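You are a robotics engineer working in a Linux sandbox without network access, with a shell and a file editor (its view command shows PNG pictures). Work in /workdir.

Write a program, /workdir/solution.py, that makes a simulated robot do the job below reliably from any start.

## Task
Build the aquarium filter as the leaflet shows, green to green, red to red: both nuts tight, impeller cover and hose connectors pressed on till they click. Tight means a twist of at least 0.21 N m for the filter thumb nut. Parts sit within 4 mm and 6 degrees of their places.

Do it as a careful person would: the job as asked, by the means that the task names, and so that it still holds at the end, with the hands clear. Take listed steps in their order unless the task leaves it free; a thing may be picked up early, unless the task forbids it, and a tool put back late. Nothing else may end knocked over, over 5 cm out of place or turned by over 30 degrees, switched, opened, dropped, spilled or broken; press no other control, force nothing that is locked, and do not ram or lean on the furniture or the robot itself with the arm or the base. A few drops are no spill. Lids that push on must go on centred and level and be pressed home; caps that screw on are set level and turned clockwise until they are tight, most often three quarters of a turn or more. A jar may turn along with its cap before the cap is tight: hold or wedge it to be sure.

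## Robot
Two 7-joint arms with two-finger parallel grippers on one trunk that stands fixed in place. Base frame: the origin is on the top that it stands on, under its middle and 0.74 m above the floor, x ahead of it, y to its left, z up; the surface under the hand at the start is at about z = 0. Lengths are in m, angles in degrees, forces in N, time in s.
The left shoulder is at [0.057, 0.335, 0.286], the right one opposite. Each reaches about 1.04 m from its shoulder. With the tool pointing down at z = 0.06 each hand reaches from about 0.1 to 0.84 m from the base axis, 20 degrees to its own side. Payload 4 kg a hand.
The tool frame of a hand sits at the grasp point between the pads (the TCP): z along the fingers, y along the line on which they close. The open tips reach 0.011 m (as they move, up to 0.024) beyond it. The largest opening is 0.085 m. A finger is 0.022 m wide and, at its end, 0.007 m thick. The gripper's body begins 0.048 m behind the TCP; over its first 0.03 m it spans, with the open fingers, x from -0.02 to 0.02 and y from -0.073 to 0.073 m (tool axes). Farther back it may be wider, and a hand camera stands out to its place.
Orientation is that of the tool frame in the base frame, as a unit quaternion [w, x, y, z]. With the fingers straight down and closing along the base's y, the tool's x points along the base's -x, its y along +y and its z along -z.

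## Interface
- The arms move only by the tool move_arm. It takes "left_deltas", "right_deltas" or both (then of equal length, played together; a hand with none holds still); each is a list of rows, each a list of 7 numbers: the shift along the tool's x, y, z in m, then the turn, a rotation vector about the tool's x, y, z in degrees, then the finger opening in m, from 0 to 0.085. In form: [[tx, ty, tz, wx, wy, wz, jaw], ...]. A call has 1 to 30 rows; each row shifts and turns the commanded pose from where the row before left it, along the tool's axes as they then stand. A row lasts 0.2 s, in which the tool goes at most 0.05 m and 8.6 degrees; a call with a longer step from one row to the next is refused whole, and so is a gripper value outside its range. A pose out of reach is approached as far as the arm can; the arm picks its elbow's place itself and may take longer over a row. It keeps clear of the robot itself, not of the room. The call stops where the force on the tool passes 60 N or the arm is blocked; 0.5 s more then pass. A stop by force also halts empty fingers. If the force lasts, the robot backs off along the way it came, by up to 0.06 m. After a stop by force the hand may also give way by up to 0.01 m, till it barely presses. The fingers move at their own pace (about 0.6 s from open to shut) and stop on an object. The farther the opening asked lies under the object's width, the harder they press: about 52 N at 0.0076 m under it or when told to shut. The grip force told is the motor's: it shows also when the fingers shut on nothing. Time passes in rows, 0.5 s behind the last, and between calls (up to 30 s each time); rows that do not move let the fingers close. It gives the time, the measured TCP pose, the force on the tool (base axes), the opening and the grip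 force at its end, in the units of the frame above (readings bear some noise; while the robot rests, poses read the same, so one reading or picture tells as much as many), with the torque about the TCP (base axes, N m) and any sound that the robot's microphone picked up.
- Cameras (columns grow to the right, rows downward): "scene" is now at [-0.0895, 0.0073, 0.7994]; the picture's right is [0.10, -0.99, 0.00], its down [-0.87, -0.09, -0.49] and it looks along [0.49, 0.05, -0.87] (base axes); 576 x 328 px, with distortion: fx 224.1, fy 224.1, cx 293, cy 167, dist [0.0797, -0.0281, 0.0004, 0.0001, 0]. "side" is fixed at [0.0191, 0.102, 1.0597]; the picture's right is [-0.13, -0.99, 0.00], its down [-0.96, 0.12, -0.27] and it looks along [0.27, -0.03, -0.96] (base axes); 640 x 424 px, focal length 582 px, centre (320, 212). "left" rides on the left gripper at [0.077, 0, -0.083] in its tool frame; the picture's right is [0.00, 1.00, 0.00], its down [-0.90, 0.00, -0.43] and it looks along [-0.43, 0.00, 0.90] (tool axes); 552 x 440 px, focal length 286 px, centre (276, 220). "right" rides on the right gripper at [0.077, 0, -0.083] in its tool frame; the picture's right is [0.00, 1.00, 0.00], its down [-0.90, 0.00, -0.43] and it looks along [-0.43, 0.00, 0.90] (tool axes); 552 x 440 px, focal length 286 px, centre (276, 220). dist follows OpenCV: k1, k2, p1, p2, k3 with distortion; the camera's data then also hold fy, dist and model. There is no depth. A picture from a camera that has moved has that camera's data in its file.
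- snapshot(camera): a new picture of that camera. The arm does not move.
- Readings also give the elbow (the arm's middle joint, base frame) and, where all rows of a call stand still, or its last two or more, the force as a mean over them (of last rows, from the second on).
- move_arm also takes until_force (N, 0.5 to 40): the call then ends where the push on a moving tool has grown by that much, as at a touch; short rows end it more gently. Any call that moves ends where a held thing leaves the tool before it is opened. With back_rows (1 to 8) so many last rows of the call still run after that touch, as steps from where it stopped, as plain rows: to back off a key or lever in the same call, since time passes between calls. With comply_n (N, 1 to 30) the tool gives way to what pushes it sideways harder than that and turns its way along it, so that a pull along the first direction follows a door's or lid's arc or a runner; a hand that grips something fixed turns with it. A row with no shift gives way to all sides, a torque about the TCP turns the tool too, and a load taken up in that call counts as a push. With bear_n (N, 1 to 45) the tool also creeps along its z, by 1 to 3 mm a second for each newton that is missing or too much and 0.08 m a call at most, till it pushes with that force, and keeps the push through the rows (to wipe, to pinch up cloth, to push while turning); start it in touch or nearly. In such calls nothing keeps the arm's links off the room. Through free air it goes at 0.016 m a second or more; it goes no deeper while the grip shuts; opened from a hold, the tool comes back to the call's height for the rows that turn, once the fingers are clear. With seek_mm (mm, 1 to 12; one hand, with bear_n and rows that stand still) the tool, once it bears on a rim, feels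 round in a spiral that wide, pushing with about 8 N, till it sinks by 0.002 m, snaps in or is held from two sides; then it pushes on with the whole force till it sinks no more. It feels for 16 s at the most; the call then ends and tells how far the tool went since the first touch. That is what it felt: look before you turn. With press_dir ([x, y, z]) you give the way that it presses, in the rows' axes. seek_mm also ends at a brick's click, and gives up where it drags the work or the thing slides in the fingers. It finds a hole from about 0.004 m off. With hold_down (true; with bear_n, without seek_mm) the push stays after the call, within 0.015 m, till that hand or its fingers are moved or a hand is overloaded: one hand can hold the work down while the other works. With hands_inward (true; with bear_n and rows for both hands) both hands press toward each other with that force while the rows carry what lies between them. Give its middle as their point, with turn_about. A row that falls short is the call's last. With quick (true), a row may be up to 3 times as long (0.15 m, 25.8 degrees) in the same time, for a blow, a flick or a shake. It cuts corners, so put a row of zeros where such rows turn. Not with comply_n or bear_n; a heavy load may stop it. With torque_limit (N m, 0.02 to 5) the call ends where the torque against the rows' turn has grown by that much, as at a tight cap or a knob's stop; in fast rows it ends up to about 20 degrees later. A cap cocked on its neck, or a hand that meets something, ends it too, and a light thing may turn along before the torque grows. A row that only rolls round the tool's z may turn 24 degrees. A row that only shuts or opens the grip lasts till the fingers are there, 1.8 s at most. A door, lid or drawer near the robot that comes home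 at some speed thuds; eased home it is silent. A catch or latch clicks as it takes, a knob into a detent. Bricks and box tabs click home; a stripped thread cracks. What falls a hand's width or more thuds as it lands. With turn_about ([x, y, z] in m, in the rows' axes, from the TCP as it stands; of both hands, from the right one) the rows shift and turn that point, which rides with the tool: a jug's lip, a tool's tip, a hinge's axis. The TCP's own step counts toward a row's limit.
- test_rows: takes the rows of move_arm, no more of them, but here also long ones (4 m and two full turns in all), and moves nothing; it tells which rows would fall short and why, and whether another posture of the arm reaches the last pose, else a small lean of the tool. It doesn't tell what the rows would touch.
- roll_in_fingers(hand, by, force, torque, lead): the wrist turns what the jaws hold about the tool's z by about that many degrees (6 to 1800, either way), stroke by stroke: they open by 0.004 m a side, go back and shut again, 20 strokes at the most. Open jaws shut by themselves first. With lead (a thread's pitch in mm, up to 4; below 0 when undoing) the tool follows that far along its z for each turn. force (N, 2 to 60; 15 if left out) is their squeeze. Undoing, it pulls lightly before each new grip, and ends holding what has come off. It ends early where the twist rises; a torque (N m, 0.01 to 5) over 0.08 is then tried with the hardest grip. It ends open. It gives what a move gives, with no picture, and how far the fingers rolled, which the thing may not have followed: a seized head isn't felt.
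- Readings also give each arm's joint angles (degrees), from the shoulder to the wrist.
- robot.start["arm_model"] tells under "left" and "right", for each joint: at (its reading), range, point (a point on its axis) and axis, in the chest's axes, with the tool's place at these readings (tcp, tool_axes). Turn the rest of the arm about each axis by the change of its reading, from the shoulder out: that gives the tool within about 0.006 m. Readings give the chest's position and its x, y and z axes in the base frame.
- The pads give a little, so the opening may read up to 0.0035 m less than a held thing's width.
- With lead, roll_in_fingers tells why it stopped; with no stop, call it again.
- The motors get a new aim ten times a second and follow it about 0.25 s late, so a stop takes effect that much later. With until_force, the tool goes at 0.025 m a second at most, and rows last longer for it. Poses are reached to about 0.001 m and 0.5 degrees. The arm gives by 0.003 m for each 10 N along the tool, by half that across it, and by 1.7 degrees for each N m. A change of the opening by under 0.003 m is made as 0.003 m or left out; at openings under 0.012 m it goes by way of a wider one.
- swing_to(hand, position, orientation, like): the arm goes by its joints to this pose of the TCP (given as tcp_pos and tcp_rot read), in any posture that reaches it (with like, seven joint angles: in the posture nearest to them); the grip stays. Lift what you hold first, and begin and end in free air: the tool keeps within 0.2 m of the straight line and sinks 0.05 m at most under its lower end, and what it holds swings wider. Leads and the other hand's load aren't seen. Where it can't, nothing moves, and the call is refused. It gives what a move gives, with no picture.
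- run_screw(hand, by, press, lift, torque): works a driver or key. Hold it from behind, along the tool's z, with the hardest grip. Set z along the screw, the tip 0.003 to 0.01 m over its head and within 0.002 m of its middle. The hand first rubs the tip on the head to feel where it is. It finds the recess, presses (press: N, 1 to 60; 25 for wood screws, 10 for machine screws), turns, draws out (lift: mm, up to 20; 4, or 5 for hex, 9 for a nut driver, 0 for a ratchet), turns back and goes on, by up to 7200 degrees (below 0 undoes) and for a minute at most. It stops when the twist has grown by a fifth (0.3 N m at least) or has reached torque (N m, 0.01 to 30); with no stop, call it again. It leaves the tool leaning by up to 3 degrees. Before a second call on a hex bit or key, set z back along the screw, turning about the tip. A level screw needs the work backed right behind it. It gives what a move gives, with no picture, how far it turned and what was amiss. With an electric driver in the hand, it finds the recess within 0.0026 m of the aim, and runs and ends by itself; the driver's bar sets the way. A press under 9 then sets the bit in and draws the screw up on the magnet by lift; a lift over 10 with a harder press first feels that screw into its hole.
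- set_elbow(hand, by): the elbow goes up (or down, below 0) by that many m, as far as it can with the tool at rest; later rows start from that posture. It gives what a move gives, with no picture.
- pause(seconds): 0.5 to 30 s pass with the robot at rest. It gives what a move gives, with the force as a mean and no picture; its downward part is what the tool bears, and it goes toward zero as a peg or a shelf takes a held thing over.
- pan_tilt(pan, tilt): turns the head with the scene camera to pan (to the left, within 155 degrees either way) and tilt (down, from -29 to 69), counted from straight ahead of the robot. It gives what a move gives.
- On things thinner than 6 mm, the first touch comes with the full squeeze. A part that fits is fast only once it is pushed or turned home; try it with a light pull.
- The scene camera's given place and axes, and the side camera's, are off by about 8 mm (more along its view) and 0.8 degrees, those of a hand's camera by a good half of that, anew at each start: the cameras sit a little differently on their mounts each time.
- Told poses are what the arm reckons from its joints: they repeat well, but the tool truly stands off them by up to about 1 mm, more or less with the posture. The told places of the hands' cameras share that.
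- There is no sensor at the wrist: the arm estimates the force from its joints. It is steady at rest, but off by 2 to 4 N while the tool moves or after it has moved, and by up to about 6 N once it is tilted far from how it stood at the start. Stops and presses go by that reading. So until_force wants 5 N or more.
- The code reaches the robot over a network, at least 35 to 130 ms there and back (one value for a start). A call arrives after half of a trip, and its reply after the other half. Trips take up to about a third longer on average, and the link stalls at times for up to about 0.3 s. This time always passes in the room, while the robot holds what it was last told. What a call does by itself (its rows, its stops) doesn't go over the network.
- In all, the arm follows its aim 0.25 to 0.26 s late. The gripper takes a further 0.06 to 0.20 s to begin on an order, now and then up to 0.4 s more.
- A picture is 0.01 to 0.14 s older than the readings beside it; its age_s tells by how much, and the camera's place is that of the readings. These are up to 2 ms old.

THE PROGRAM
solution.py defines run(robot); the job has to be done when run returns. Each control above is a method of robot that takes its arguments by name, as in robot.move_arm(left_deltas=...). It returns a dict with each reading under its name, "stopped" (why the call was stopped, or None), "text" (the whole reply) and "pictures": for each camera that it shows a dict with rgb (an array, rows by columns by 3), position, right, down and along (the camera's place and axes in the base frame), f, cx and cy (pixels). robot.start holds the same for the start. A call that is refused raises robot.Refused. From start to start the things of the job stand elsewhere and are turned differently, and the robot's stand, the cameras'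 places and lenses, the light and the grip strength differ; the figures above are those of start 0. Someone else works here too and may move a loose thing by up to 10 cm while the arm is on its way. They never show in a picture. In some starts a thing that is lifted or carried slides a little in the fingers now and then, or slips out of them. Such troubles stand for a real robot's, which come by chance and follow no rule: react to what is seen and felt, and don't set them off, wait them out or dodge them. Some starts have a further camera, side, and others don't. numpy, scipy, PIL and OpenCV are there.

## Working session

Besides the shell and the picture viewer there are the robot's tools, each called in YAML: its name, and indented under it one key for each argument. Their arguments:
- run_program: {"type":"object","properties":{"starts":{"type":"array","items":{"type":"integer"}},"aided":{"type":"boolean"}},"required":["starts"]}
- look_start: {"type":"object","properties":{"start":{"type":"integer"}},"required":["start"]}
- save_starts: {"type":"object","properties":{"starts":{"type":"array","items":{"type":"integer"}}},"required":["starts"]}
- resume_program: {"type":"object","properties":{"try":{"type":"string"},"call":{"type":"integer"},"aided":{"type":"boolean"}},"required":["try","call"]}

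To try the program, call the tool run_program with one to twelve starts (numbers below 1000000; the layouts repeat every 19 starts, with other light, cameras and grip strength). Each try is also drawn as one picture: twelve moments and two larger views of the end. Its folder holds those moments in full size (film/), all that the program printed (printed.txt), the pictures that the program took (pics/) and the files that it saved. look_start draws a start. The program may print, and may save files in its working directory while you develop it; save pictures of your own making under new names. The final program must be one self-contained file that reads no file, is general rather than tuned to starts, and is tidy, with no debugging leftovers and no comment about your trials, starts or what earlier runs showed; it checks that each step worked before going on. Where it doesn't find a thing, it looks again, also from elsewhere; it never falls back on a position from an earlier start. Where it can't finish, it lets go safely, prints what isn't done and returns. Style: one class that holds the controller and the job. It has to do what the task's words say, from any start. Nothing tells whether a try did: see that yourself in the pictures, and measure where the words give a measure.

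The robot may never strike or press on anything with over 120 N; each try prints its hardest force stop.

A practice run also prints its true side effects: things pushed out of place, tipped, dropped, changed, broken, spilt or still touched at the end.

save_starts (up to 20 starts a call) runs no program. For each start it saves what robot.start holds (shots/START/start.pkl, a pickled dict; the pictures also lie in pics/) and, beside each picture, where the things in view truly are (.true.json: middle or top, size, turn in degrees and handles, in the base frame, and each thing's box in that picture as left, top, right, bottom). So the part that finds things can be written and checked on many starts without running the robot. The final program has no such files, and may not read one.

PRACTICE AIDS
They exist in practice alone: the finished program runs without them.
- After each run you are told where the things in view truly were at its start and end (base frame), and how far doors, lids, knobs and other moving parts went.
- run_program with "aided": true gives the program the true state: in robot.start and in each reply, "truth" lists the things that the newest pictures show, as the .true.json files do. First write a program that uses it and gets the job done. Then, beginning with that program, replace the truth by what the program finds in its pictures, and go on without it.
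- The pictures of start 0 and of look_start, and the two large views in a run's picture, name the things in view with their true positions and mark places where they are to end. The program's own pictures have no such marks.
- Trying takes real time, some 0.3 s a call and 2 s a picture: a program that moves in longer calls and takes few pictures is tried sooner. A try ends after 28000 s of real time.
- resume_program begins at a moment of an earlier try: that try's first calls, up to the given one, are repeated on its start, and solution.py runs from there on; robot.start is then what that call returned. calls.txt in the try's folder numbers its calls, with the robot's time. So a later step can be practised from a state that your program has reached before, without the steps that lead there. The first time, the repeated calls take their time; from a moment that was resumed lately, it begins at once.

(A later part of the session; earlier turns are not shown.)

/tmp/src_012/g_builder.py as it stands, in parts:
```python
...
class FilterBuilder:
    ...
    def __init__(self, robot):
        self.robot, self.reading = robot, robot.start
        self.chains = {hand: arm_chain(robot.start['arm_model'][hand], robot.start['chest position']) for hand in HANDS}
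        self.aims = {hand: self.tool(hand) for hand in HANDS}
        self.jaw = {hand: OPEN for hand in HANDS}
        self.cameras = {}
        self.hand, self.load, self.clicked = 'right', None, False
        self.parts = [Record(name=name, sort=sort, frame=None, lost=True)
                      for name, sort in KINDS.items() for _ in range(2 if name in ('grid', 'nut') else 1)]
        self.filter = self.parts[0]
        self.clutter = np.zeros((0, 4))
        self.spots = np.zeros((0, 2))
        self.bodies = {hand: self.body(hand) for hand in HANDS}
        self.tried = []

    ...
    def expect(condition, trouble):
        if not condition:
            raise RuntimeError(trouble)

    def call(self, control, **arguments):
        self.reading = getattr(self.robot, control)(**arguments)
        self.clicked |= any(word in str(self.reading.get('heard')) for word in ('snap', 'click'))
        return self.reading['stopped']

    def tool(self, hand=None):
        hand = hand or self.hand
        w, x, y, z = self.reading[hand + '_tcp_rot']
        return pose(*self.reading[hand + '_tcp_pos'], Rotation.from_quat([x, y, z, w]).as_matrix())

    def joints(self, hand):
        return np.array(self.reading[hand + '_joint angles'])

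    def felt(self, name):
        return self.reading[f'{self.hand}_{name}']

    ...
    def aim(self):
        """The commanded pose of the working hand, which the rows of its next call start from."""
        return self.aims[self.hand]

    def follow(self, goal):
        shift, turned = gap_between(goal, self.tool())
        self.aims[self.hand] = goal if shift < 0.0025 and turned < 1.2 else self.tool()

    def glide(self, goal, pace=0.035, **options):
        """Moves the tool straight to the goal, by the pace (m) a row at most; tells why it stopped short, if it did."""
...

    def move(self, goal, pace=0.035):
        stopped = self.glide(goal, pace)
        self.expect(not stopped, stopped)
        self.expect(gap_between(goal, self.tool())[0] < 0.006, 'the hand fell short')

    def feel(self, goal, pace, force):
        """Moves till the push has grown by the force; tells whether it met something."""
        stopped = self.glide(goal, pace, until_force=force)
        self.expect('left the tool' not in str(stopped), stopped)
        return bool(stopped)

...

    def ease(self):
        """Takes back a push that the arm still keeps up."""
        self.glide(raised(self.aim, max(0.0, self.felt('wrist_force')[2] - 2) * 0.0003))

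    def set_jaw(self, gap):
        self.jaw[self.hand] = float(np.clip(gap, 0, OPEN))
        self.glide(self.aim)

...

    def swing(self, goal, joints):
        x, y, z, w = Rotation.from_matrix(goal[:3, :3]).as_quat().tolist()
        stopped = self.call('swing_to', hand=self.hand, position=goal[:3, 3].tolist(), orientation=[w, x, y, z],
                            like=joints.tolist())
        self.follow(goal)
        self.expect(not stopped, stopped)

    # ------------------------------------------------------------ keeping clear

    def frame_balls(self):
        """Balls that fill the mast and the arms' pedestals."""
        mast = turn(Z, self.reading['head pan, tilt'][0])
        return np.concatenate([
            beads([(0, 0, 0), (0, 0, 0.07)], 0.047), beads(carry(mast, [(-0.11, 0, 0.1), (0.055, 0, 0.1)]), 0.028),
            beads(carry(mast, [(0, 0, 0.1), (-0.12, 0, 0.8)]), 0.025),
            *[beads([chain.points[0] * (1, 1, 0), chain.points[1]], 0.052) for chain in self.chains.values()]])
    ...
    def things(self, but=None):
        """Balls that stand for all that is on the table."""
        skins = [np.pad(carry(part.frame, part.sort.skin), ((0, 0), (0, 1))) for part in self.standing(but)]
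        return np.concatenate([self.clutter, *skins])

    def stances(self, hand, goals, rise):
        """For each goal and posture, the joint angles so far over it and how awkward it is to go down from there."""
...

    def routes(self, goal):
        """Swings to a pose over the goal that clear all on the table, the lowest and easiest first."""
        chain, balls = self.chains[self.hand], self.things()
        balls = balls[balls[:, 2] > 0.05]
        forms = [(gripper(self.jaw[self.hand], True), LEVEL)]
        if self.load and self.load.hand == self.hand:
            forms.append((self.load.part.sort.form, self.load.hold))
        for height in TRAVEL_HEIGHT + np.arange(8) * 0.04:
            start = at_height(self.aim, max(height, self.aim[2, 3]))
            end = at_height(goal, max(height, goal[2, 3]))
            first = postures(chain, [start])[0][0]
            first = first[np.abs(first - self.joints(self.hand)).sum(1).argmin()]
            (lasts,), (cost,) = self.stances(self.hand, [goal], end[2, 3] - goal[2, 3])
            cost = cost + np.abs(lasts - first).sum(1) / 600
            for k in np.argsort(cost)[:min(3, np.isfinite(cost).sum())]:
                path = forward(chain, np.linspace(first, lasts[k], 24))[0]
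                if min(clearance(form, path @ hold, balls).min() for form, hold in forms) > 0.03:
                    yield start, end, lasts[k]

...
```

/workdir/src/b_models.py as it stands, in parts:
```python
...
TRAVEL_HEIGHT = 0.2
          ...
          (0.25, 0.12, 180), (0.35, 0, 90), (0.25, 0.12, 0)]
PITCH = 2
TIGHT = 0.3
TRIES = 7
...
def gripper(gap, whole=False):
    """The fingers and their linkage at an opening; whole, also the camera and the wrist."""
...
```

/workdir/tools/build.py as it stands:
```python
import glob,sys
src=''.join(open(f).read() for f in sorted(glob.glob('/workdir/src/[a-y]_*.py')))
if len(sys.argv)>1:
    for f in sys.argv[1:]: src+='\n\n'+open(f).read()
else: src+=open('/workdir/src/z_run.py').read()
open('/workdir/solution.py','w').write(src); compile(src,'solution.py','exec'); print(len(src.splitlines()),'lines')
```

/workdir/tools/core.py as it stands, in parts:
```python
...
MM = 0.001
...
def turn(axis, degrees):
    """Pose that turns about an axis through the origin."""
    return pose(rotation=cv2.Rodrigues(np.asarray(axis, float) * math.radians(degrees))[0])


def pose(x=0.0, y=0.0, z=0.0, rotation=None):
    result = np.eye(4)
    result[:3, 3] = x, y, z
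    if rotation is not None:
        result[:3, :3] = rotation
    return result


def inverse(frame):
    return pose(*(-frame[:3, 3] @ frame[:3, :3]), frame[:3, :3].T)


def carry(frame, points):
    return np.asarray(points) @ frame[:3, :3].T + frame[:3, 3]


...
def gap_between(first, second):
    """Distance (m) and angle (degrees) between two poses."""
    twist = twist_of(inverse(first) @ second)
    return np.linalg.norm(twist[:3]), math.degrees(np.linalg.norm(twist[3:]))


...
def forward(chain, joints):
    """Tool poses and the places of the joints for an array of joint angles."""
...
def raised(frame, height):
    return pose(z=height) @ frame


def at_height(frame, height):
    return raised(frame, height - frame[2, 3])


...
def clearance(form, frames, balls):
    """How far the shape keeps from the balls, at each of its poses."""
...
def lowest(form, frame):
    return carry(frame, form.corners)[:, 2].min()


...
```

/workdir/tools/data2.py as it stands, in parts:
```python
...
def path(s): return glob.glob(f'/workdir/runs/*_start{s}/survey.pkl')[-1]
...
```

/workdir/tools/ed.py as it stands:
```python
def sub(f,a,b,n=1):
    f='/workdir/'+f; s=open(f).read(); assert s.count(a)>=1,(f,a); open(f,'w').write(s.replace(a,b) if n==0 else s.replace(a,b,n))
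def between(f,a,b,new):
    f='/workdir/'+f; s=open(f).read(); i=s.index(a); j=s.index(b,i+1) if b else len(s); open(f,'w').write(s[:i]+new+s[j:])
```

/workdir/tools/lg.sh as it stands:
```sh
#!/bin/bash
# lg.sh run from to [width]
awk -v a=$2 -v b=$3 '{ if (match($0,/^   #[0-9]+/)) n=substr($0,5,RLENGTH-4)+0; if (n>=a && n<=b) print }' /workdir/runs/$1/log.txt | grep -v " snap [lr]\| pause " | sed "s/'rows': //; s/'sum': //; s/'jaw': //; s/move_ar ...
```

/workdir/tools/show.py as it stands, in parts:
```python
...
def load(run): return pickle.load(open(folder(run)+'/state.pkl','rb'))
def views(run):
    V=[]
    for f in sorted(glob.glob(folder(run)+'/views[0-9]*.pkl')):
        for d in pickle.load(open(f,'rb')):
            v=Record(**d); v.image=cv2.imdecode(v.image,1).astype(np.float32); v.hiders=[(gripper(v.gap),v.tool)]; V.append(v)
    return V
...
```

```bash
cd /workdir && tools/lg.sh 012_start29 112 118 330; echo; tools/lg.sh 012_start29 284 298 230; echo; tools/lg.sh 012_start31 200 222 200 | grep -v "^ #.*jaw"; echo; tools/lg.sh 012_start36 202 210 200
```

```text
 #112 t224 l {'until_force': 6, 13, [0.0, 0.0, 12.4], 10.0} -> [227.6, -158.7, 113.8] F [-1.8, 0.4, -0.6] gap 15.9 34N 
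 at (-0.17 -0.07 7.37 | 0.01 -0.15 -0.08)
 #113 t227 l {'until_force': 6, 8, [0.0, 0.0, 7.4], 10.0} -> [227.7, -158.9, 107.7] F [-0.1, 0.4, 2.3] gap 15.9 34N 
 #114 t228 l {'bear_n': 14, 'press_dir': [0.0011521078988869782, 0.0025113210824402516, 0.9999961829496198], 5, [0.0, 0.0, 0.0], 10.0} -> [227.7, -159.2, 107.5] F [-0.6, 2.9, 14.6] gap 15.9 33N 
 #115 t230 l {'bear_n': 28, 'press_dir': [-0.001715380747550135, 0.0010276290259216428, 0.9999980007217398], 5, [0.0, 0.0, 0.0], 10.0} -> [228.0, -158.9, 105.1] F [-3.7, 9.4, 28.1] gap 15.9 34N heard: snap {'heard': 'snap'}
 #116 t230 l {1, [-0.0, -0.0, -7.8], 10.0} -> [228.0, -158.9, 105.1] F [-2.0, 3.7, 14.5] gap 15.9 34N 
 TRUTH #117 impeller cover now [0.227, -0.159, 0.077] 26.0 0 was [0.369, 0.045, 0.017]
 #117 t233 l {1, [0.0, 0.0, 0.0], 23.0} -> [228.0, -158.8, 105.1] F [-1.4, 0.0, -0.1] gap 22.9 0N 
 #118 t234 l {3, [-0.0, -0.1, -30.0], 23.0} -> [227.3, -158.6, 127.9] F [-2.1, 1.9, -1.6] gap 22.9 0N 
SETBACK #118 the hand fell short

 #284 t462 r {1, [0.0, 0.0, 0.0], 75.7} -> [331.7, 313.6, 86.2] F [1.2, 1.2, 0.2] gap 79.2 17N stops so far: 1, the hardest at 62 N {'stops so far': '1, the hardest at 62 N'}
 #285 t463 r {3, [-7.8, -0.0, -29.0], 75.7} -> [331.5, 313.2, 115.8] F [-0.3, 0.4, -1.0] gap 79.2 17N stops so far: 1, the hardest at 62 N {'stops so far': '1, the hardest at 62 N'}
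load carbon cartridge score 0.77 fill 0.56 n 141 tries 1 change (-0.11 -0.10 0.07 | -0.15 -0.01 0.11) ERR 0.5 1.0 -0.3 tilt 0/0
 #288 t466 r {4, [-32.2, -0.0, -120.2], 75.7} -> [331.4, 313.0, 239.7] F [-1.3, 0.9, -0.6] gap 79.2 17N stops so far: 1, the hardest at 62 N {'stops so far': '1, the hardest at 62 N'}
 #289 t476 swing_to r {[0.228, -0.13, 0.24]} -> [228.9, -129.7, 240.0] F [0.5, 0.3, 0.2] gap 79.2 16N stops so far: 1, the hardest at 62 N {'stops so far': '1, the hardest at 62 N'}
 #290 t477 r {1, [6.0, -0.3, 21.5], 75.7} -> [227.8, -129.9, 217.9] F [-0.6, 0.8, 0.6] gap 79.2 17N stops so far: 1, the hardest at 62 N {'stops so far': '1, the hardest at 62 N'}
load carbon cartridge score 0.79 fill 0.64 n 141 tries 1 change (0.07 0.09 -0.13 | -0.08 0.06 -0.44) ERR 0.0 -0.1 0.7 tilt 0/0
track case score 0.72 fill 0.99 n 277 (-0.29 0.08 0.07 | 0.00 0.02 -0.02) [229.7 -107.1 0.7 yaw -92.6 tilt 0.2] ERR 0.6 1.0 0.7 tilt 0/0
 #293 t478 r {1, [6.9, 0.1, 25.1, 0.1, -0.0, 0.5], 75.7} -> [227.9, -129.8, 190.7] F [-0.6, 1.1, 1.3] gap 79.2 16N stops so far: 1, the hardest at 62 N {'stops so far': '1, the hardest at 62 N'}
load carbon cartridge score 0.81 fill 0.64 n 141 tries 1 change (0.03 -0.01 -0.02 | -0.06 0.04 -0.09) ERR -0.2 0.0 0.5 tilt 0/0
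track case score 0.75 fill 0.99 n 211 (0.09 -0.24 -0.06 | -0.00 -0.00 0.05) [229.5 -107.2 0.6 yaw -92.6 tilt 0.2] ERR 0.3 0.9 0.6 tilt 0/0
 #296 t480 r {1, [0.9, -0.2, 4.0, 0.0, -0.0, 0.0], 75.7} -> [227.8, -129.6, 188.1] F [-0.8, 1.6, 1.9] gap 79.2 17N stops so far: 1, the hardest at 62 N {'stops so far': '1, the hardest at 62 N'}
 at (0.09 -0.29 95.50 | -0.04 0.05 -0.15)
 #297 t484 r {'until_force': 6, 13, [3.3, 0.0, 12.1], 75.7} -> [228.5, -128.8, 175.6] F [-0.1, 2.7, 0.0] gap 79.2 17N stops so far: 1, the hardest at 62 N {'stops so far': '1, the hardest at 62 N'}
 at (-0.76 0.34 83.00 | -0.04 0.05 -0.15)
 #298 t486 r {'until_force': 9, 26, [20.4, 0.0, 75.3], 75.7} -> [227.8, -128.9, 153.2] F [-0.7, 1.0, 1.0] gap 79.2 17N STOP stops so far: 1, the hardest at 62 N | row 10 (right hand): force {'stops so far': '1, the hardest at 62 N
 at (-0.66 -0.41 60.60 | -0.04 0.05 -0.15)
SETBACK #298 the carbon cartridge sticks

 #200 t381 swing_to r {[0.231, 0.031, 0.24]} -> [231.6, 30.3, 240.3] F [0.6, 0.1, -1.3] gap 78.8 20N 
 #201 t382 r {1, [-0.3, -0.1, 25.7], 75.7} -> [231.3, 30.7, 214.2] F [-0.4, -0.1, -1.0] gap 78.8 20N 
load carbon cartridge score 0.78 fill 0.71 n 137 tries 1 change (-0.12 0.14 0.20 | 0.03 0.11 -0.26) ERR -0.3 -0.5 -0.6 tilt 0/0
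track case score 0.66 fill 0.99 n 325 (0.15 -0.06 0.21 | -0.00 0.01 0.04) [209.8 22.0 0.7 yaw 21.7 tilt 0.1] ERR 0.7 0.0 0.7 tilt 0/0
 #204 t384 r {1, [0.3, -0.0, 25.6, -0.0, -0.1, 0.2], 75.7} -> [231.4, 31.0, 188.7] F [-0.1, -0.7, -0.6] gap 78.8 20N 
load carbon cartridge score 0.78 fill 0.72 n 137 tries 1 change (0.00 0.04 -0.04 | 0.02 0.03 0.04) ERR -0.2 -0.5 -0.6 tilt 0/0
track case score 0.69 fill 0.99 n 320 (-0.09 -0.13 -0.17 | 0.01 0.00 0.06) [209.7 21.8 0.5 yaw 21.8 tilt 0.1] ERR 0.6 -0.2 0.5 tilt 0/0
 #207 t386 r {1, [-0.1, 0.1, 4.2, -0.0, -0.0, -0.1], 75.7} -> [231.3, 30.9, 185.0] F [-0.1, -1.6, -0.1] gap 78.8 20N 
 at (-0.33 -0.19 95.46 | -0.05 0.31 -0.13)
 #208 t390 r {'until_force': 6, 13, [0.0, 0.0, 12.5], 75.7} -> [231.0, 30.3, 170.9] F [0.1, -0.5, -1.3] gap 78.8 21N 
 at (0.23 0.40 81.36 | 0.06 0.29 -0.13)
 #209 t393 r {'until_force': 9, 26, [0.1, 0.0, 76.4], 75.7} -> [231.7, 31.3, 142.0] F [1.4, -2.5, 0.5] gap 78.8 20N STOP row 13 (right hand): force 
 at (-0.78 -0.47 52.46 | -0.05 0.31 -0.13)
SETBACK #209 the carbon cartridge sticks
 #211 t398 r {'until_force': 15, 13, [0.2, -0.1, -50.0], 75.7} -> [231.2, 30.5, 191.4] F [1.2, -0.3, -2.6] gap 78.8 20N 
 #212 t399 r {2, [0.2, -0.1, -48.0], 75.7} -> [231.1, 30.6, 239.7] F [0.2, -0.8, -3.0] gap 78.8 20N 
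 #213 t400 swing_to r {[0.232, 0.031, 0.24]} -> [231.1, 30.6, 239.5] F [0.2, -0.9, -3.1] gap 78.8 19N 
 #214 t401 r {1, [-0.2, -0.1, 25.5], 75.7} -> [231.5, 30.6, 213.7] F [0.9, 0.3, -1.4] gap 78.8 19N 
load carbon cartridge score 0.80 fill 0.76 n 137 tries 1 change (0.03 -0.01 -0.15 | -0.09 -0.05 0.06) ERR -0.3 -0.3 -0.5 tilt 0/0
track case score 0.76 fill 0.99 n 324 (-0.22 0.23 -0.04 | -0.00 0.01 0.05) [209.5 21.9 0.5 yaw 21.9 tilt 0.1] ERR 0.3 -0.0 0.5 tilt 0/0
 #217 t403 r {1, [-0.2, -0.2, 26.2, 0.1, 0.0, -0.1], 75.7} -> [231.3, 31.0, 188.4] F [-0.4, -0.5, -1.1] gap 78.8 20N 
load carbon cartridge score 0.80 fill 0.76 n 137 tries 1 change (0.02 0.01 -0.02 | -0.00 0.02 0.02) ERR -0.2 -0.4 -1.4 tilt 0/0
track case score 0.72 fill 0.97 n 320 (0.24 -0.15 -0.12 | 0.00 -0.00 -0.03) [209.7 21.9 0.3 yaw 21.8 tilt 0.1] ERR 0.6 -0.1 0.3 tilt 0/0
 #220 t406 r {1, [0.2, 0.2, 4.1, 0.0, -0.0, 0.0], 75.7} -> [231.5, 31.0, 183.8] F [1.6, 1.2, 0.6] gap 78.8 20N 
 at (-0.53 0.01 94.58 | 0.04 0.28 -0.24)
 #221 t409 r {'until_force': 6, 12, [0.0, 0.0, 11.6], 75.7} -> [231.3, 30.2, 172.5] F [1.8, -2.1, -0.2] gap 78.8 20N 
 at (-0.03 0.66 83.28 | 0.04 0.28 -0.24)
 #222 t412 r {'until_force': 9, 27, [0.0, 0.2, 78.3], 75.7} -> [231.7, 31.2, 142.0] F [0.2, -0.8, 1.3] gap 78.8 20N STOP row 13 (right hand): force 
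 at (-0.72 -0.15 52.78 | 0.04 0.28 -0.24)
SETBACK #222 the carbon cartridge sticks

 #202 t386 l {1, [0.5, 0.3, 26.2], 75.7} -> [265.6, 48.1, 213.7] F [0.0, 0.8, -0.2] gap 78.7 17N 
load carbon cartridge score 0.75 fill 0.65 n 136 tries 1 change (0.43 -0.01 -0.01 | -0.19 -0.28 -0.17) ERR -1.0 -0.3 -0.4 tilt 1/1
track case score 0.74 fill 0.99 n 329 (0.77 -1.55 0.22 | -0.00 0.00 0.23) [241.8 48.7 0.3 yaw -3.6 tilt 0.2] ERR -0.0 -0.4 0.3 tilt 0/0
 #205 t388 l {1, [0.4, 1.5, 25.8, 0.2, 0.3, -0.1], 75.7} -> [266.3, 47.2, 187.7] F [0.1, 0.9, -1.1] gap 78.7 17N 
load carbon cartridge score 0.74 fill 0.64 n 136 tries 1 change (-0.12 0.02 0.08 | -0.05 0.14 -0.05) ERR -0.1 -0.6 -1.0 tilt 0/0
track case score 0.70 fill 0.99 n 326 (0.09 0.14 0.06 | -0.01 -0.01 -0.14) [241.9 48.9 0.4 yaw -3.8 tilt 0.2] ERR 0.0 -0.2 0.4 tilt 0/0
 #208 t390 l {1, [0.2, -0.1, 3.9, 0.0, -0.1, 0.2], 75.7} -> [266.0, 47.0, 183.5] F [-0.6, 0.8, 0.7] gap 78.7 17N 
 at (0.34 -0.20 94.33 | -0.15 0.17 -0.09)
 #209 t393 l {'until_force': 6, 12, [0.0, 0.1, 11.3], 75.7} -> [266.9, 47.0, 173.3] F [-1.0, -0.2, 0.6] gap 78.7 17N 
 at (-0.59 -0.08 84.13 | -0.04 0.18 -0.09)
 #210 t396 l {'until_force': 9, 27, [0.1, 0.6, 79.1], 75.7} -> [266.7, 47.0, 142.0] F [-0.3, 1.6, -0.3] gap 78.7 17N STOP row 14 (left hand): force 
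 at (-0.48 -0.19 52.83 | -0.15 0.17 -0.09)
SETBACK #210 the carbon cartridge sticks
```

```bash
cd /workdir && cat > /tmp/q.py <<'E'
import sys; sys.path.insert(0,'/workdir/tools')
from show import *
import collections
R=collections.defaultdict(list)
for run in sorted(glob.glob('/workdir/runs/01[12]_start*')):
    if not os.path.exists(run+'/views000.pkl'): continue
    seen=set()
    for f in sorted(glob.glob(run+'/views[0-9]*.pkl')):
      for d in pickle.load(open(f,'rb')):
        T=d.get('truth') or []
        c=[t for t in T if t['name']=='filter case']
        if not c or c[0]['tilt']>0: continue
        c=c[0]; F=inverse(pose(*c['centre'][:2])@turn(Z,c['yaw']))
        for t in T:
            p=carry(F,t['centre'])/MM
            if t is c or abs(p[0])>119 or abs(p[1])>6 or t['tilt']>3: continue
            key=(t['name'],round(p[0]/40))
            if key in seen or p[2]>{'filter lid':99,'filter thumb nut':116,'impeller cover':78,'filter impeller':55}.get(t['name'],52): continue
            seen.add(key); R[key].append(p); size=t['size']; R[key,'s']=size
for k in sorted(k for k in R if k[1]!='s'):
    a=np.array(R[k]); print(k,R[k,'s'],len(a),a.mean(0).round(2),a[:,0].round(1))
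E
OMP_NUM_THREADS=1 python3 /tmp/q.py
```

```text
('black filter foam', -2) [0.039, 0.079, 0.09] 7 [-78.99   0.44  51.  ] [-79.1 -79.5 -79.  -78.1 -79.2 -78.5 -79.6]
('blue filter foam', -1) [0.039, 0.079, 0.09] 8 [-25.44   0.54  51.  ] [-26.1 -24.7 -26.  -25.  -25.6 -25.1 -26.  -25. ]
('carbon cartridge', 1) [0.031, 0.079, 0.09] 8 [23.93  0.62 51.  ] [22.  25.1 25.  23.  25.  23.9 24.2 23.3]
('filter grid', -1) [0.004, 0.08, 0.09] 8 [-52.5    0.27  51.  ] [-53.  -52.5 -52.  -52.  -52.8 -52.1 -53.2 -52.3]
('filter grid', 0) [0.004, 0.08, 0.09] 9 [ 0.93 -0.14 51.  ] [0.  0.9 2.  1.  2.  1.  1.1 0.  0.4]
('filter impeller', 2) [0.029, 0.029, 0.043] 10 [70.56  0.35 54.  ] [71.  70.9 70.  70.  71.3 70.2 71.2 70.7 70.  70.2]
('filter lid', 0) [0.238, 0.09, 0.056] 6 [-0.13  0.32 98.  ] [-1.   0.   0.  -0.   0.2  0. ]
('filter thumb nut', -3) [0.028, 0.027, 0.017] 2 [-1.099e+02  3.000e-02  1.145e+02] [-110.  -109.8]
('filter thumb nut', 3) [0.028, 0.027, 0.017] 6 [1.0988e+02 8.0000e-02 1.1433e+02] [110.1 109.8 110.  110.2 109.7 109.6]
('impeller cover', 2) [0.044, 0.044, 0.033] 10 [ 7.048e+01 -3.000e-02  7.700e+01] [71.  70.  71.  70.  70.5 70.2 70.2 70.7 71.  70.2]
```

```bash
cd /workdir && for s in 29 31 32 33 34 35 36 37 60; do echo "== $s"; awk '/===== carbon/,/===== blue/' runs/012_start$s/log.txt | grep "^   at\|^load\|^track case\|SETB\|TRUTH\|confirm" | awk '/^load/{l=$0;next} /^track/{t=$0;next} {if(l!=""){print substr(l,index(l,"ERR")), "| case", substr(t,index(t,"yaw")); l=""}; print}' | cut -c1-130; done
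```

```text
== 29
ERR -0.2 0.0 0.5 tilt 0/0 | case yaw -92.6 tilt 0.2] ERR 0.3 0.9 0.6 tilt 0/0
   at (0.09 -0.29 95.50 | -0.04 0.05 -0.15)
   at (-0.76 0.34 83.00 | -0.04 0.05 -0.15)
   at (-0.66 -0.41 60.60 | -0.04 0.05 -0.15)
SETBACK #298 the carbon cartridge sticks
ERR 0.4 0.2 0.8 tilt 0/0 | case yaw -92.5 tilt 0.2] ERR 0.5 1.0 0.7 tilt 0/0
   at (0.19 0.29 94.95 | 0.15 0.05 -0.07)
   at (-0.32 0.14 82.15 | 0.15 0.05 -0.07)
   at (-0.51 0.44 4.45 | 0.15 0.05 -0.07)
   at (-0.54 0.69 -0.75 | -0.00 0.06 -0.17)
   TRUTH #313 carbon cartridge now [0.229, -0.13, 0.051] -93.0 0 was [0.331, 0.314, 0.045]
confirm carbon cartridge score 0.92 fill 0.98 n 74 (0.29 0.56 -0.70 | -0.11 -0.95 -0.48) off [ 0.3  0.6 -0.7] tilt 1.0 ERR 0.1 -0.
== 31
ERR -0.2 -0.5 -0.6 tilt 0/0 | case yaw 21.8 tilt 0.1] ERR 0.6 -0.2 0.5 tilt 0/0
   at (-0.33 -0.19 95.46 | -0.05 0.31 -0.13)
   at (0.23 0.40 81.36 | 0.06 0.29 -0.13)
   at (-0.78 -0.47 52.46 | -0.05 0.31 -0.13)
SETBACK #209 the carbon cartridge sticks
ERR -0.2 -0.4 -1.4 tilt 0/0 | case yaw 21.8 tilt 0.1] ERR 0.6 -0.1 0.3 tilt 0/0
   at (-0.53 0.01 94.58 | 0.04 0.28 -0.24)
   at (-0.03 0.66 83.28 | 0.04 0.28 -0.24)
   at (-0.72 -0.15 52.78 | 0.04 0.28 -0.24)
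SETBACK #222 the carbon cartridge sticks
ERR -0.7 -0.2 -1.0 tilt 0/0 | case yaw 21.8 tilt 0.1] ERR 0.4 -0.1 0.2 tilt 0/0
   at (-0.21 -0.45 95.25 | 0.08 0.29 -0.25)
   at (-0.02 0.22 83.54 | 0.08 0.29 -0.25)
   at (-0.01 -0.14 4.95 | 0.08 0.29 -0.25)
   at (-0.10 -0.29 -1.06 | 0.06 0.18 -0.25)
   TRUTH #237 carbon cartridge now [0.232, 0.032, 0.051] 22.0 0 was [0.377, 0.155, 0.045]
confirm carbon cartridge score 0.81 fill 0.79 n 90 (1.13 -0.31 -0.47 | 0.03 -1.49 -0.09) off [-1.1  0.3 -0.5] tilt 1.5 ERR -0.2 -0
== 32
ERR -0.6 0.9 -0.6 tilt 0/0 | case yaw -90.1 tilt 0.1] ERR 0.3 -0.5 0.4 tilt 0/0
   at (0.26 0.10 94.47 | -0.12 -0.02 -0.02)
   at (-0.03 -0.19 82.97 | -0.12 -0.02 -0.02)
   at (0.39 0.01 4.77 | -0.12 -0.02 -0.02)
   at (-0.24 -0.39 -1.33 | -0.12 0.14 -0.02)
   TRUTH #266 carbon cartridge now [0.286, -0.275, 0.051] 90.0 0 was [0.383, -0.13, 0.045]
confirm carbon cartridge score 0.83 fill 0.73 n 91 (-0.97 -0.59 -0.95 | 0.12 0.81 -0.70) off [ 1.   0.6 -1. ] tilt 0.8 ERR -0.1 -0
== 33
SETBACK #242 stopped in row 3 (left hand): the held thing left the tool; the commanded pose is now the measured one
ERR 1.6 1.1 -0.2 tilt 0/0 | case yaw -90.0 tilt 0.0] ERR 1.6 2.2 1.2 tilt 0/0
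   at (0.18 -0.32 94.85 | -0.05 0.07 -0.11)
   at (-0.41 0.38 82.75 | -0.06 0.07 0.05)
   at (-0.17 0.49 4.95 | -0.06 0.07 0.05)
   at (0.43 0.19 -0.95 | -0.06 0.07 0.05)
   TRUTH #285 carbon cartridge now [0.278, -0.055, 0.051] 90.0 0 was [0.397, 0.019, 0.045]
confirm carbon cartridge score 0.92 fill 0.96 n 77 (0.43 0.26 -0.61 | 0.02 -0.27 0.05) off [ 0.4  0.3 -0.6] tilt 0.3 ERR 0.8 1.3 0
== 34
== 35
ERR 0.3 1.0 -1.6 tilt 0/0 | case yaw -72.1 tilt 0.3] ERR -0.1 0.6 0.4 tilt 0/0
   at (-0.31 0.06 95.09 | -0.00 -0.05 0.05)
   at (-0.03 -0.24 82.99 | -0.00 -0.05 0.05)
   at (0.48 0.07 4.99 | -0.03 -0.21 0.05)
   at (0.12 0.15 -1.61 | -0.09 -0.12 0.05)
   TRUTH #248 carbon cartridge now [0.232, -0.089, 0.051] -72.0 0 was [0.449, 0.067, 0.045]
confirm carbon cartridge score 0.83 fill 0.68 n 90 (-2.31 0.24 -1.41 | -0.04 1.49 -0.54) off [ 2.3 -0.2 -1.4] tilt 1.5 ERR 0.4 0.6
== 36
ERR -0.1 -0.6 -1.0 tilt 0/0 | case yaw -3.8 tilt 0.2] ERR 0.0 -0.2 0.4 tilt 0/0
   at (0.34 -0.20 94.33 | -0.15 0.17 -0.09)
   at (-0.59 -0.08 84.13 | -0.04 0.18 -0.09)
   at (-0.48 -0.19 52.83 | -0.15 0.17 -0.09)
SETBACK #210 the carbon cartridge sticks
ERR -0.6 -0.2 -0.2 tilt 0/0 | case yaw -3.7 tilt 0.2] ERR -0.1 -0.3 0.5 tilt 0/0
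   at (-0.35 0.26 94.80 | 0.21 0.04 0.05)
   at (0.14 0.01 83.30 | 0.21 0.04 0.05)
   at (0.08 -0.61 4.50 | 0.21 0.04 0.05)
   at (0.27 -0.70 -1.20 | 0.21 0.04 0.05)
   TRUTH #225 carbon cartridge now [0.266, 0.049, 0.051] -4.0 0 was [0.19, -0.183, 0.045]
confirm carbon cartridge score 0.84 fill 0.68 n 88 (1.19 -0.86 -0.77 | 0.31 -0.66 0.21) off [-1.2  0.9 -0.8] tilt 0.7 ERR -0.6 -0.
== 37
ERR -0.0 2.2 -0.6 tilt 0/1 | case yaw -82.8 tilt 0.1] ERR 0.7 1.2 0.7 tilt 0/0
   at (-0.42 -0.24 95.15 | -0.14 0.15 0.03)
   at (-0.15 -0.35 82.05 | -0.07 0.06 0.04)
   at (0.17 0.34 4.05 | -0.07 0.06 0.04)
   at (0.06 0.24 -0.95 | -0.21 0.07 -0.14)
   TRUTH #332 carbon cartridge now [0.285, -0.065, 0.051] -84.0 0 was [0.139, -0.019, 0.045]
confirm carbon cartridge score 0.84 fill 0.67 n 96 (-2.22 0.06 -1.27 | -0.12 2.48 -0.47) off [ 2.2 -0.1 -1.3] tilt 2.5 ERR 0.5 0.6
== 60
ERR 0.9 -0.4 0.1 tilt 0/0 | case yaw -26.5 tilt 0.1] ERR -0.1 -0.0 1.0 tilt 0/0
   at (0.18 -0.68 94.96 | -0.15 0.03 0.03)
   at (0.26 -0.33 82.46 | -0.12 -0.09 0.03)
   at (0.07 0.09 4.96 | -0.12 -0.09 0.03)
   at (0.12 0.57 -1.54 | -0.04 0.05 0.03)
   TRUTH #212 carbon cartridge now [0.242, 0.052, 0.051] -26.0 0 was [0.477, 0.144, 0.045]
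confirm carbon cartridge score 0.88 fill 0.96 n 77 (0.51 0.21 -1.12 | -0.13 -0.49 -0.09) off [ 0.5  0.2 -1.1] tilt 0.5 ERR 0.7 -0.
```

```bash
cd /workdir && grep -h "roll_in" runs/012_start*/log.txt | sed 's/.*-> //; s/M \[[^]]*\]//; s/{.*//' | cut -c1-170 | head -40; tools/lg.sh 012_start46 0 5 400; cat runs/012_start46/printed.txt
```

```text
[223.3, -217.2, 140.1] F [-0.2, 1.7, -0.5]  gap 41.5 0N  stops so far: 1, the hardest at 62 N | fingers rolled: 980.0 | strokes: 6 
[224.4, -217.8, 138.8] F [-1.1, 1.1, 0.8]  gap 41.5 0N  stops so far: 1, the hardest at 62 N | fingers rolled: 900.0 | strokes: 6 
[224.2, -217.5, 138.8] F [1.1, 0.1, 0.8]  gap 42.0 0N STOP stops so far: 1, the hardest at 62 N | fingers rolled: 270.0 | strokes: 4 | stopped: the twist at the wrist ros
[311.6, 62.4, 140.8] F [0.7, -1.3, -0.7]  gap 41.5 0N  fingers rolled: 980.0 | strokes: 6 
[314.1, 61.2, 139.5] F [1.0, -0.4, -0.2]  gap 41.3 0N  fingers rolled: 481.0 | strokes: 7 
[314.9, 61.1, 138.0] F [2.1, -0.7, -1.7]  gap 41.5 0N STOP fingers rolled: 712.0 | strokes: 7 | stopped: the twist at the wrist rose to the torque asked for 
[285.4, -360.6, 139.7] F [-0.5, 0.8, -0.7]  gap 40.5 0N  fingers rolled: 880.0 | strokes: 6 
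[285.2, -360.7, 137.9] F [-0.6, -0.1, -0.8]  gap 40.5 0N  fingers rolled: 910.0 | strokes: 6 
[285.1, -360.4, 136.3] F [-0.9, -1.2, -1.5]  gap 40.5 0N STOP fingers rolled: 379.0 | strokes: 5 | stopped: the twist at the wrist rose to the torque asked for 
[282.3, -140.3, 134.5] F [-0.9, -1.0, -1.3]  gap 40.5 0N  fingers rolled: 930.0 | strokes: 6 
[282.0, -140.0, 132.7] F [0.0, 0.4, -1.3]  gap 39.3 0N  fingers rolled: 720.0 | strokes: 5 
[280.9, -139.8, 131.5] F [-1.8, 0.9, 0.1]  gap 40.0 0N STOP fingers rolled: 501.0 | strokes: 5 | stopped: the twist at the wrist rose to the torque asked for 
[351.2, 42.8, 139.5] F [0.1, -0.8, 0.4]  gap 41.7 0N  fingers rolled: 890.0 | strokes: 6 
[351.8, 42.7, 136.8] F [0.6, 0.7, 0.3]  gap 41.2 0N  fingers rolled: 900.0 | strokes: 6 
[351.4, 42.3, 135.2] F [0.5, 0.0, 1.7]  gap 40.3 0N STOP fingers rolled: 373.0 | strokes: 5 | stopped: the twist at the wrist rose to the torque asked for 
[294.4, -150.3, 137.5] F [-0.1, -1.0, 0.1]  gap 40.4 0N  fingers rolled: 930.0 | strokes: 6 
[293.6, -150.4, 135.7] F [0.2, -1.4, 0.0]  gap 40.4 0N  fingers rolled: 720.0 | strokes: 5 
[294.0, -150.6, 133.1] F [0.5, -0.9, -1.0]  gap 40.4 0N STOP fingers rolled: 501.0 | strokes: 5 | stopped: the twist at the wrist rose to the torque asked for 
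[276.9, -148.2, 151.5] F [2.6, 0.1, 1.3]  gap 13.2 52N STOP fingers rolled: 271.0 | strokes: 3 | stopped: the grip shut on nothing 
[319.0, 11.9, 140.0] F [-1.2, -0.2, -0.4]  gap 41.0 0N  fingers rolled: 950.0 | strokes: 6 
[317.1, 12.5, 138.8] F [0.5, 1.3, -1.9]  gap 41.0 0N  fingers rolled: 720.0 | strokes: 5 
[319.3, 11.9, 138.9] F [-1.6, 0.5, -2.6]  gap 40.6 0N STOP fingers rolled: 476.0 | strokes: 5 | stopped: the twist at the wrist rose to the torque asked for 
[150.4, 97.8, 140.4] F [-0.8, 0.0, 0.5]  gap 41.0 0N  fingers rolled: 930.0 | strokes: 6 
[151.2, 100.4, 138.1] F [0.2, 0.3, -0.5]  gap 41.0 0N  fingers rolled: 900.0 | strokes: 6 
[151.6, 101.2, 137.0] F [-1.1, 0.9, 1.0]  gap 40.6 0N STOP fingers rolled: 321.0 | strokes: 4 | stopped: the twist at the wrist rose to the torque asked for 
 #1 t2 l {4, [0.0, 0.0, -109.9], 85.0} -> [542.5, -0.4, 413.5] F [1.0, -0.1, -1.2] gap 85.3 0N left hand out of reach, approached as far as the arm can: row 4 (row 4: joint 6 at its end (1 is at the shoulder); short by 0.008 m and 0.0 degrees) 
 #2 t2 l {3, [-0.2, -0.2, -80.0], 85.0} -> [542.1, 0.3, 415.9] F [0.4, 1.2, -2.1] gap 85.3 0N left hand out of reach, approached as far as the arm can: row 1 (row 1: joint 6 at its end (1 is at the shoulder); short by 0.023 m and 0.0 degrees) 
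END []
Stopped: the hand fell short. Not fitted: impeller, cover, grid, grid, carbon cartridge, blue foam, black foam, lid, nut, nut, red connector, green connector.
The hand could not be cleared: the hand fell short.
0 setbacks
```

```bash
cd /workdir && cat > /tmp/e.py <<'E'
from ed import *
G='src/g_builder.py'
sub(G,"self.hand, self.load, self.clicked = 'right', None, False","self.hand, self.load = 'right', None")
sub(G,"frame=None, lost=True)","frame=None, lost=True, fast=False, rolled=0)")
sub(G,"""        self.clicked |= any(word in str(self.reading.get('heard')) for word in ('snap', 'click'))
""","""        if self.load and self.load.part.name in SNAP_ON:
            self.load.part.fast |= any(word in str(self.reading.get('heard')) for word in ('snap', 'click'))
""")
between(G,"    def move(self","    def feel(",'''    def move(self, goal, pace=0.035):
        """Moves all the way. After a press the arm's own aim lies under the tool, and a second go makes up for that."""
        for _ in range(2):
            stopped = self.glide(goal, pace)
            self.expect(not stopped, stopped)
            if gap_between(goal, self.tool())[0] < 0.004:
                return
        raise RuntimeError('the hand fell short')

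''')
between(G,"    def ease(self","    def set_jaw(",'''    def ease(self):
        """Takes back a push that the arm still keeps up."""
        for _ in range(3):
            if self.felt('wrist_force')[2] > 5:
                self.glide(raised(self.aim, self.felt('wrist_force')[2] * GIVE))

''')
between(G,"    def swing(self","    # ------------------------------------------------------------ keeping",'''    def swing(self, joints, splits):
        """Swings to a posture, halving a refused way so many times at most; tells whether the arm got there."""
        goal = forward(self.chains[self.hand], joints)[0]
        x, y, z, w = Rotation.from_matrix(goal[:3, :3]).as_quat().tolist()
        try:
            stopped = self.call('swing_to', hand=self.hand, position=goal[:3, 3].tolist(), orientation=[w, x, y, z],
                                like=joints.tolist())
        except self.robot.Refused:
            halfway = (self.joints(self.hand) + joints) / 2
            return splits > 0 and self.swing(halfway, splits - 1) and self.swing(joints, splits - 1)
        self.follow(goal)
        self.expect(not stopped, stopped)
        return True

''')
between(G,"    def routes(self",None,'''    def passes(self, joints):
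        """Whether a swing to a posture keeps the hand and its load off the table and all that stands on it."""
        path, balls = forward(self.chains[self.hand], np.linspace(self.joints(self.hand), joints, 30))[0], self.things()
        balls = balls[balls[:, 2] > 0.04]
        swept = [(gripper(self.jaw[self.hand], True), path, balls)]
        if self.load and self.load.hand == self.hand:
            swept.append((self.load.part.sort.form, path @ self.load.hold, np.r_[balls, self.bodies[self.hand]]))
        return all(min(lowest(form, frame) for frame in frames) > 0.07 and clearance(form, frames, others).min() > 0.03
                   for form, frames, others in swept)

    def cross(self, goal):
        """Goes up and across by the lowest and easiest way that is clear, and ends straight over the goal."""
        for splits, height in itertools.product((0, 2), TRAVEL_HEIGHT + np.arange(7) * 0.04):
            if self.aim[2, 3] < height - 0.002:
                stopped = self.glide(at_height(self.aim, height))
                self.expect(not stopped, stopped)
            (ends,), (cost,) = self.stances(self.hand, [goal], max(0, height - goal[2, 3]))
            cost = cost + np.abs(ends - self.joints(self.hand)).sum(1) / 600
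            for k in np.argsort(cost)[:min(4 + 2 * splits, np.isfinite(cost).sum())]:
                if self.passes(ends[k]) and self.swing(ends[k], splits):
                    return
        raise RuntimeError(f'the {self.hand} hand finds no way')
''')
sub('src/b_models.py',"PITCH = 2\n","GIVE = 0.0003\nSNAP_ON = ('cover', 'red connector', 'green connector')\nPITCH = 2\n")
E
PYTHONPATH=tools python3 /tmp/e.py && python3 tools/build.py
```

```text
1479 lines
```

```bash
cd /workdir && grep -n "def swing\|def passes\|def cross\|def routes\|SNAP_ON\|clicked" src/*.py
```

```text
src/b_models.py:21:SNAP_ON = ('cover', 'red connector', 'green connector')
src/g_builder.py:32:        if self.load and self.load.part.name in SNAP_ON:
src/g_builder.py:109:    def swing(self, joints, splits):
src/g_builder.py:185:    def passes(self, joints):
src/g_builder.py:195:    def cross(self, goal):
src/i_job.py:182:            if not self.clicked:
src/i_job.py:184:        if not self.clicked:
src/i_job.py:187:        self.expect(self.clicked, f'the {self.load.part.name} does not click')
src/i_job.py:272:        self.clicked = False
```

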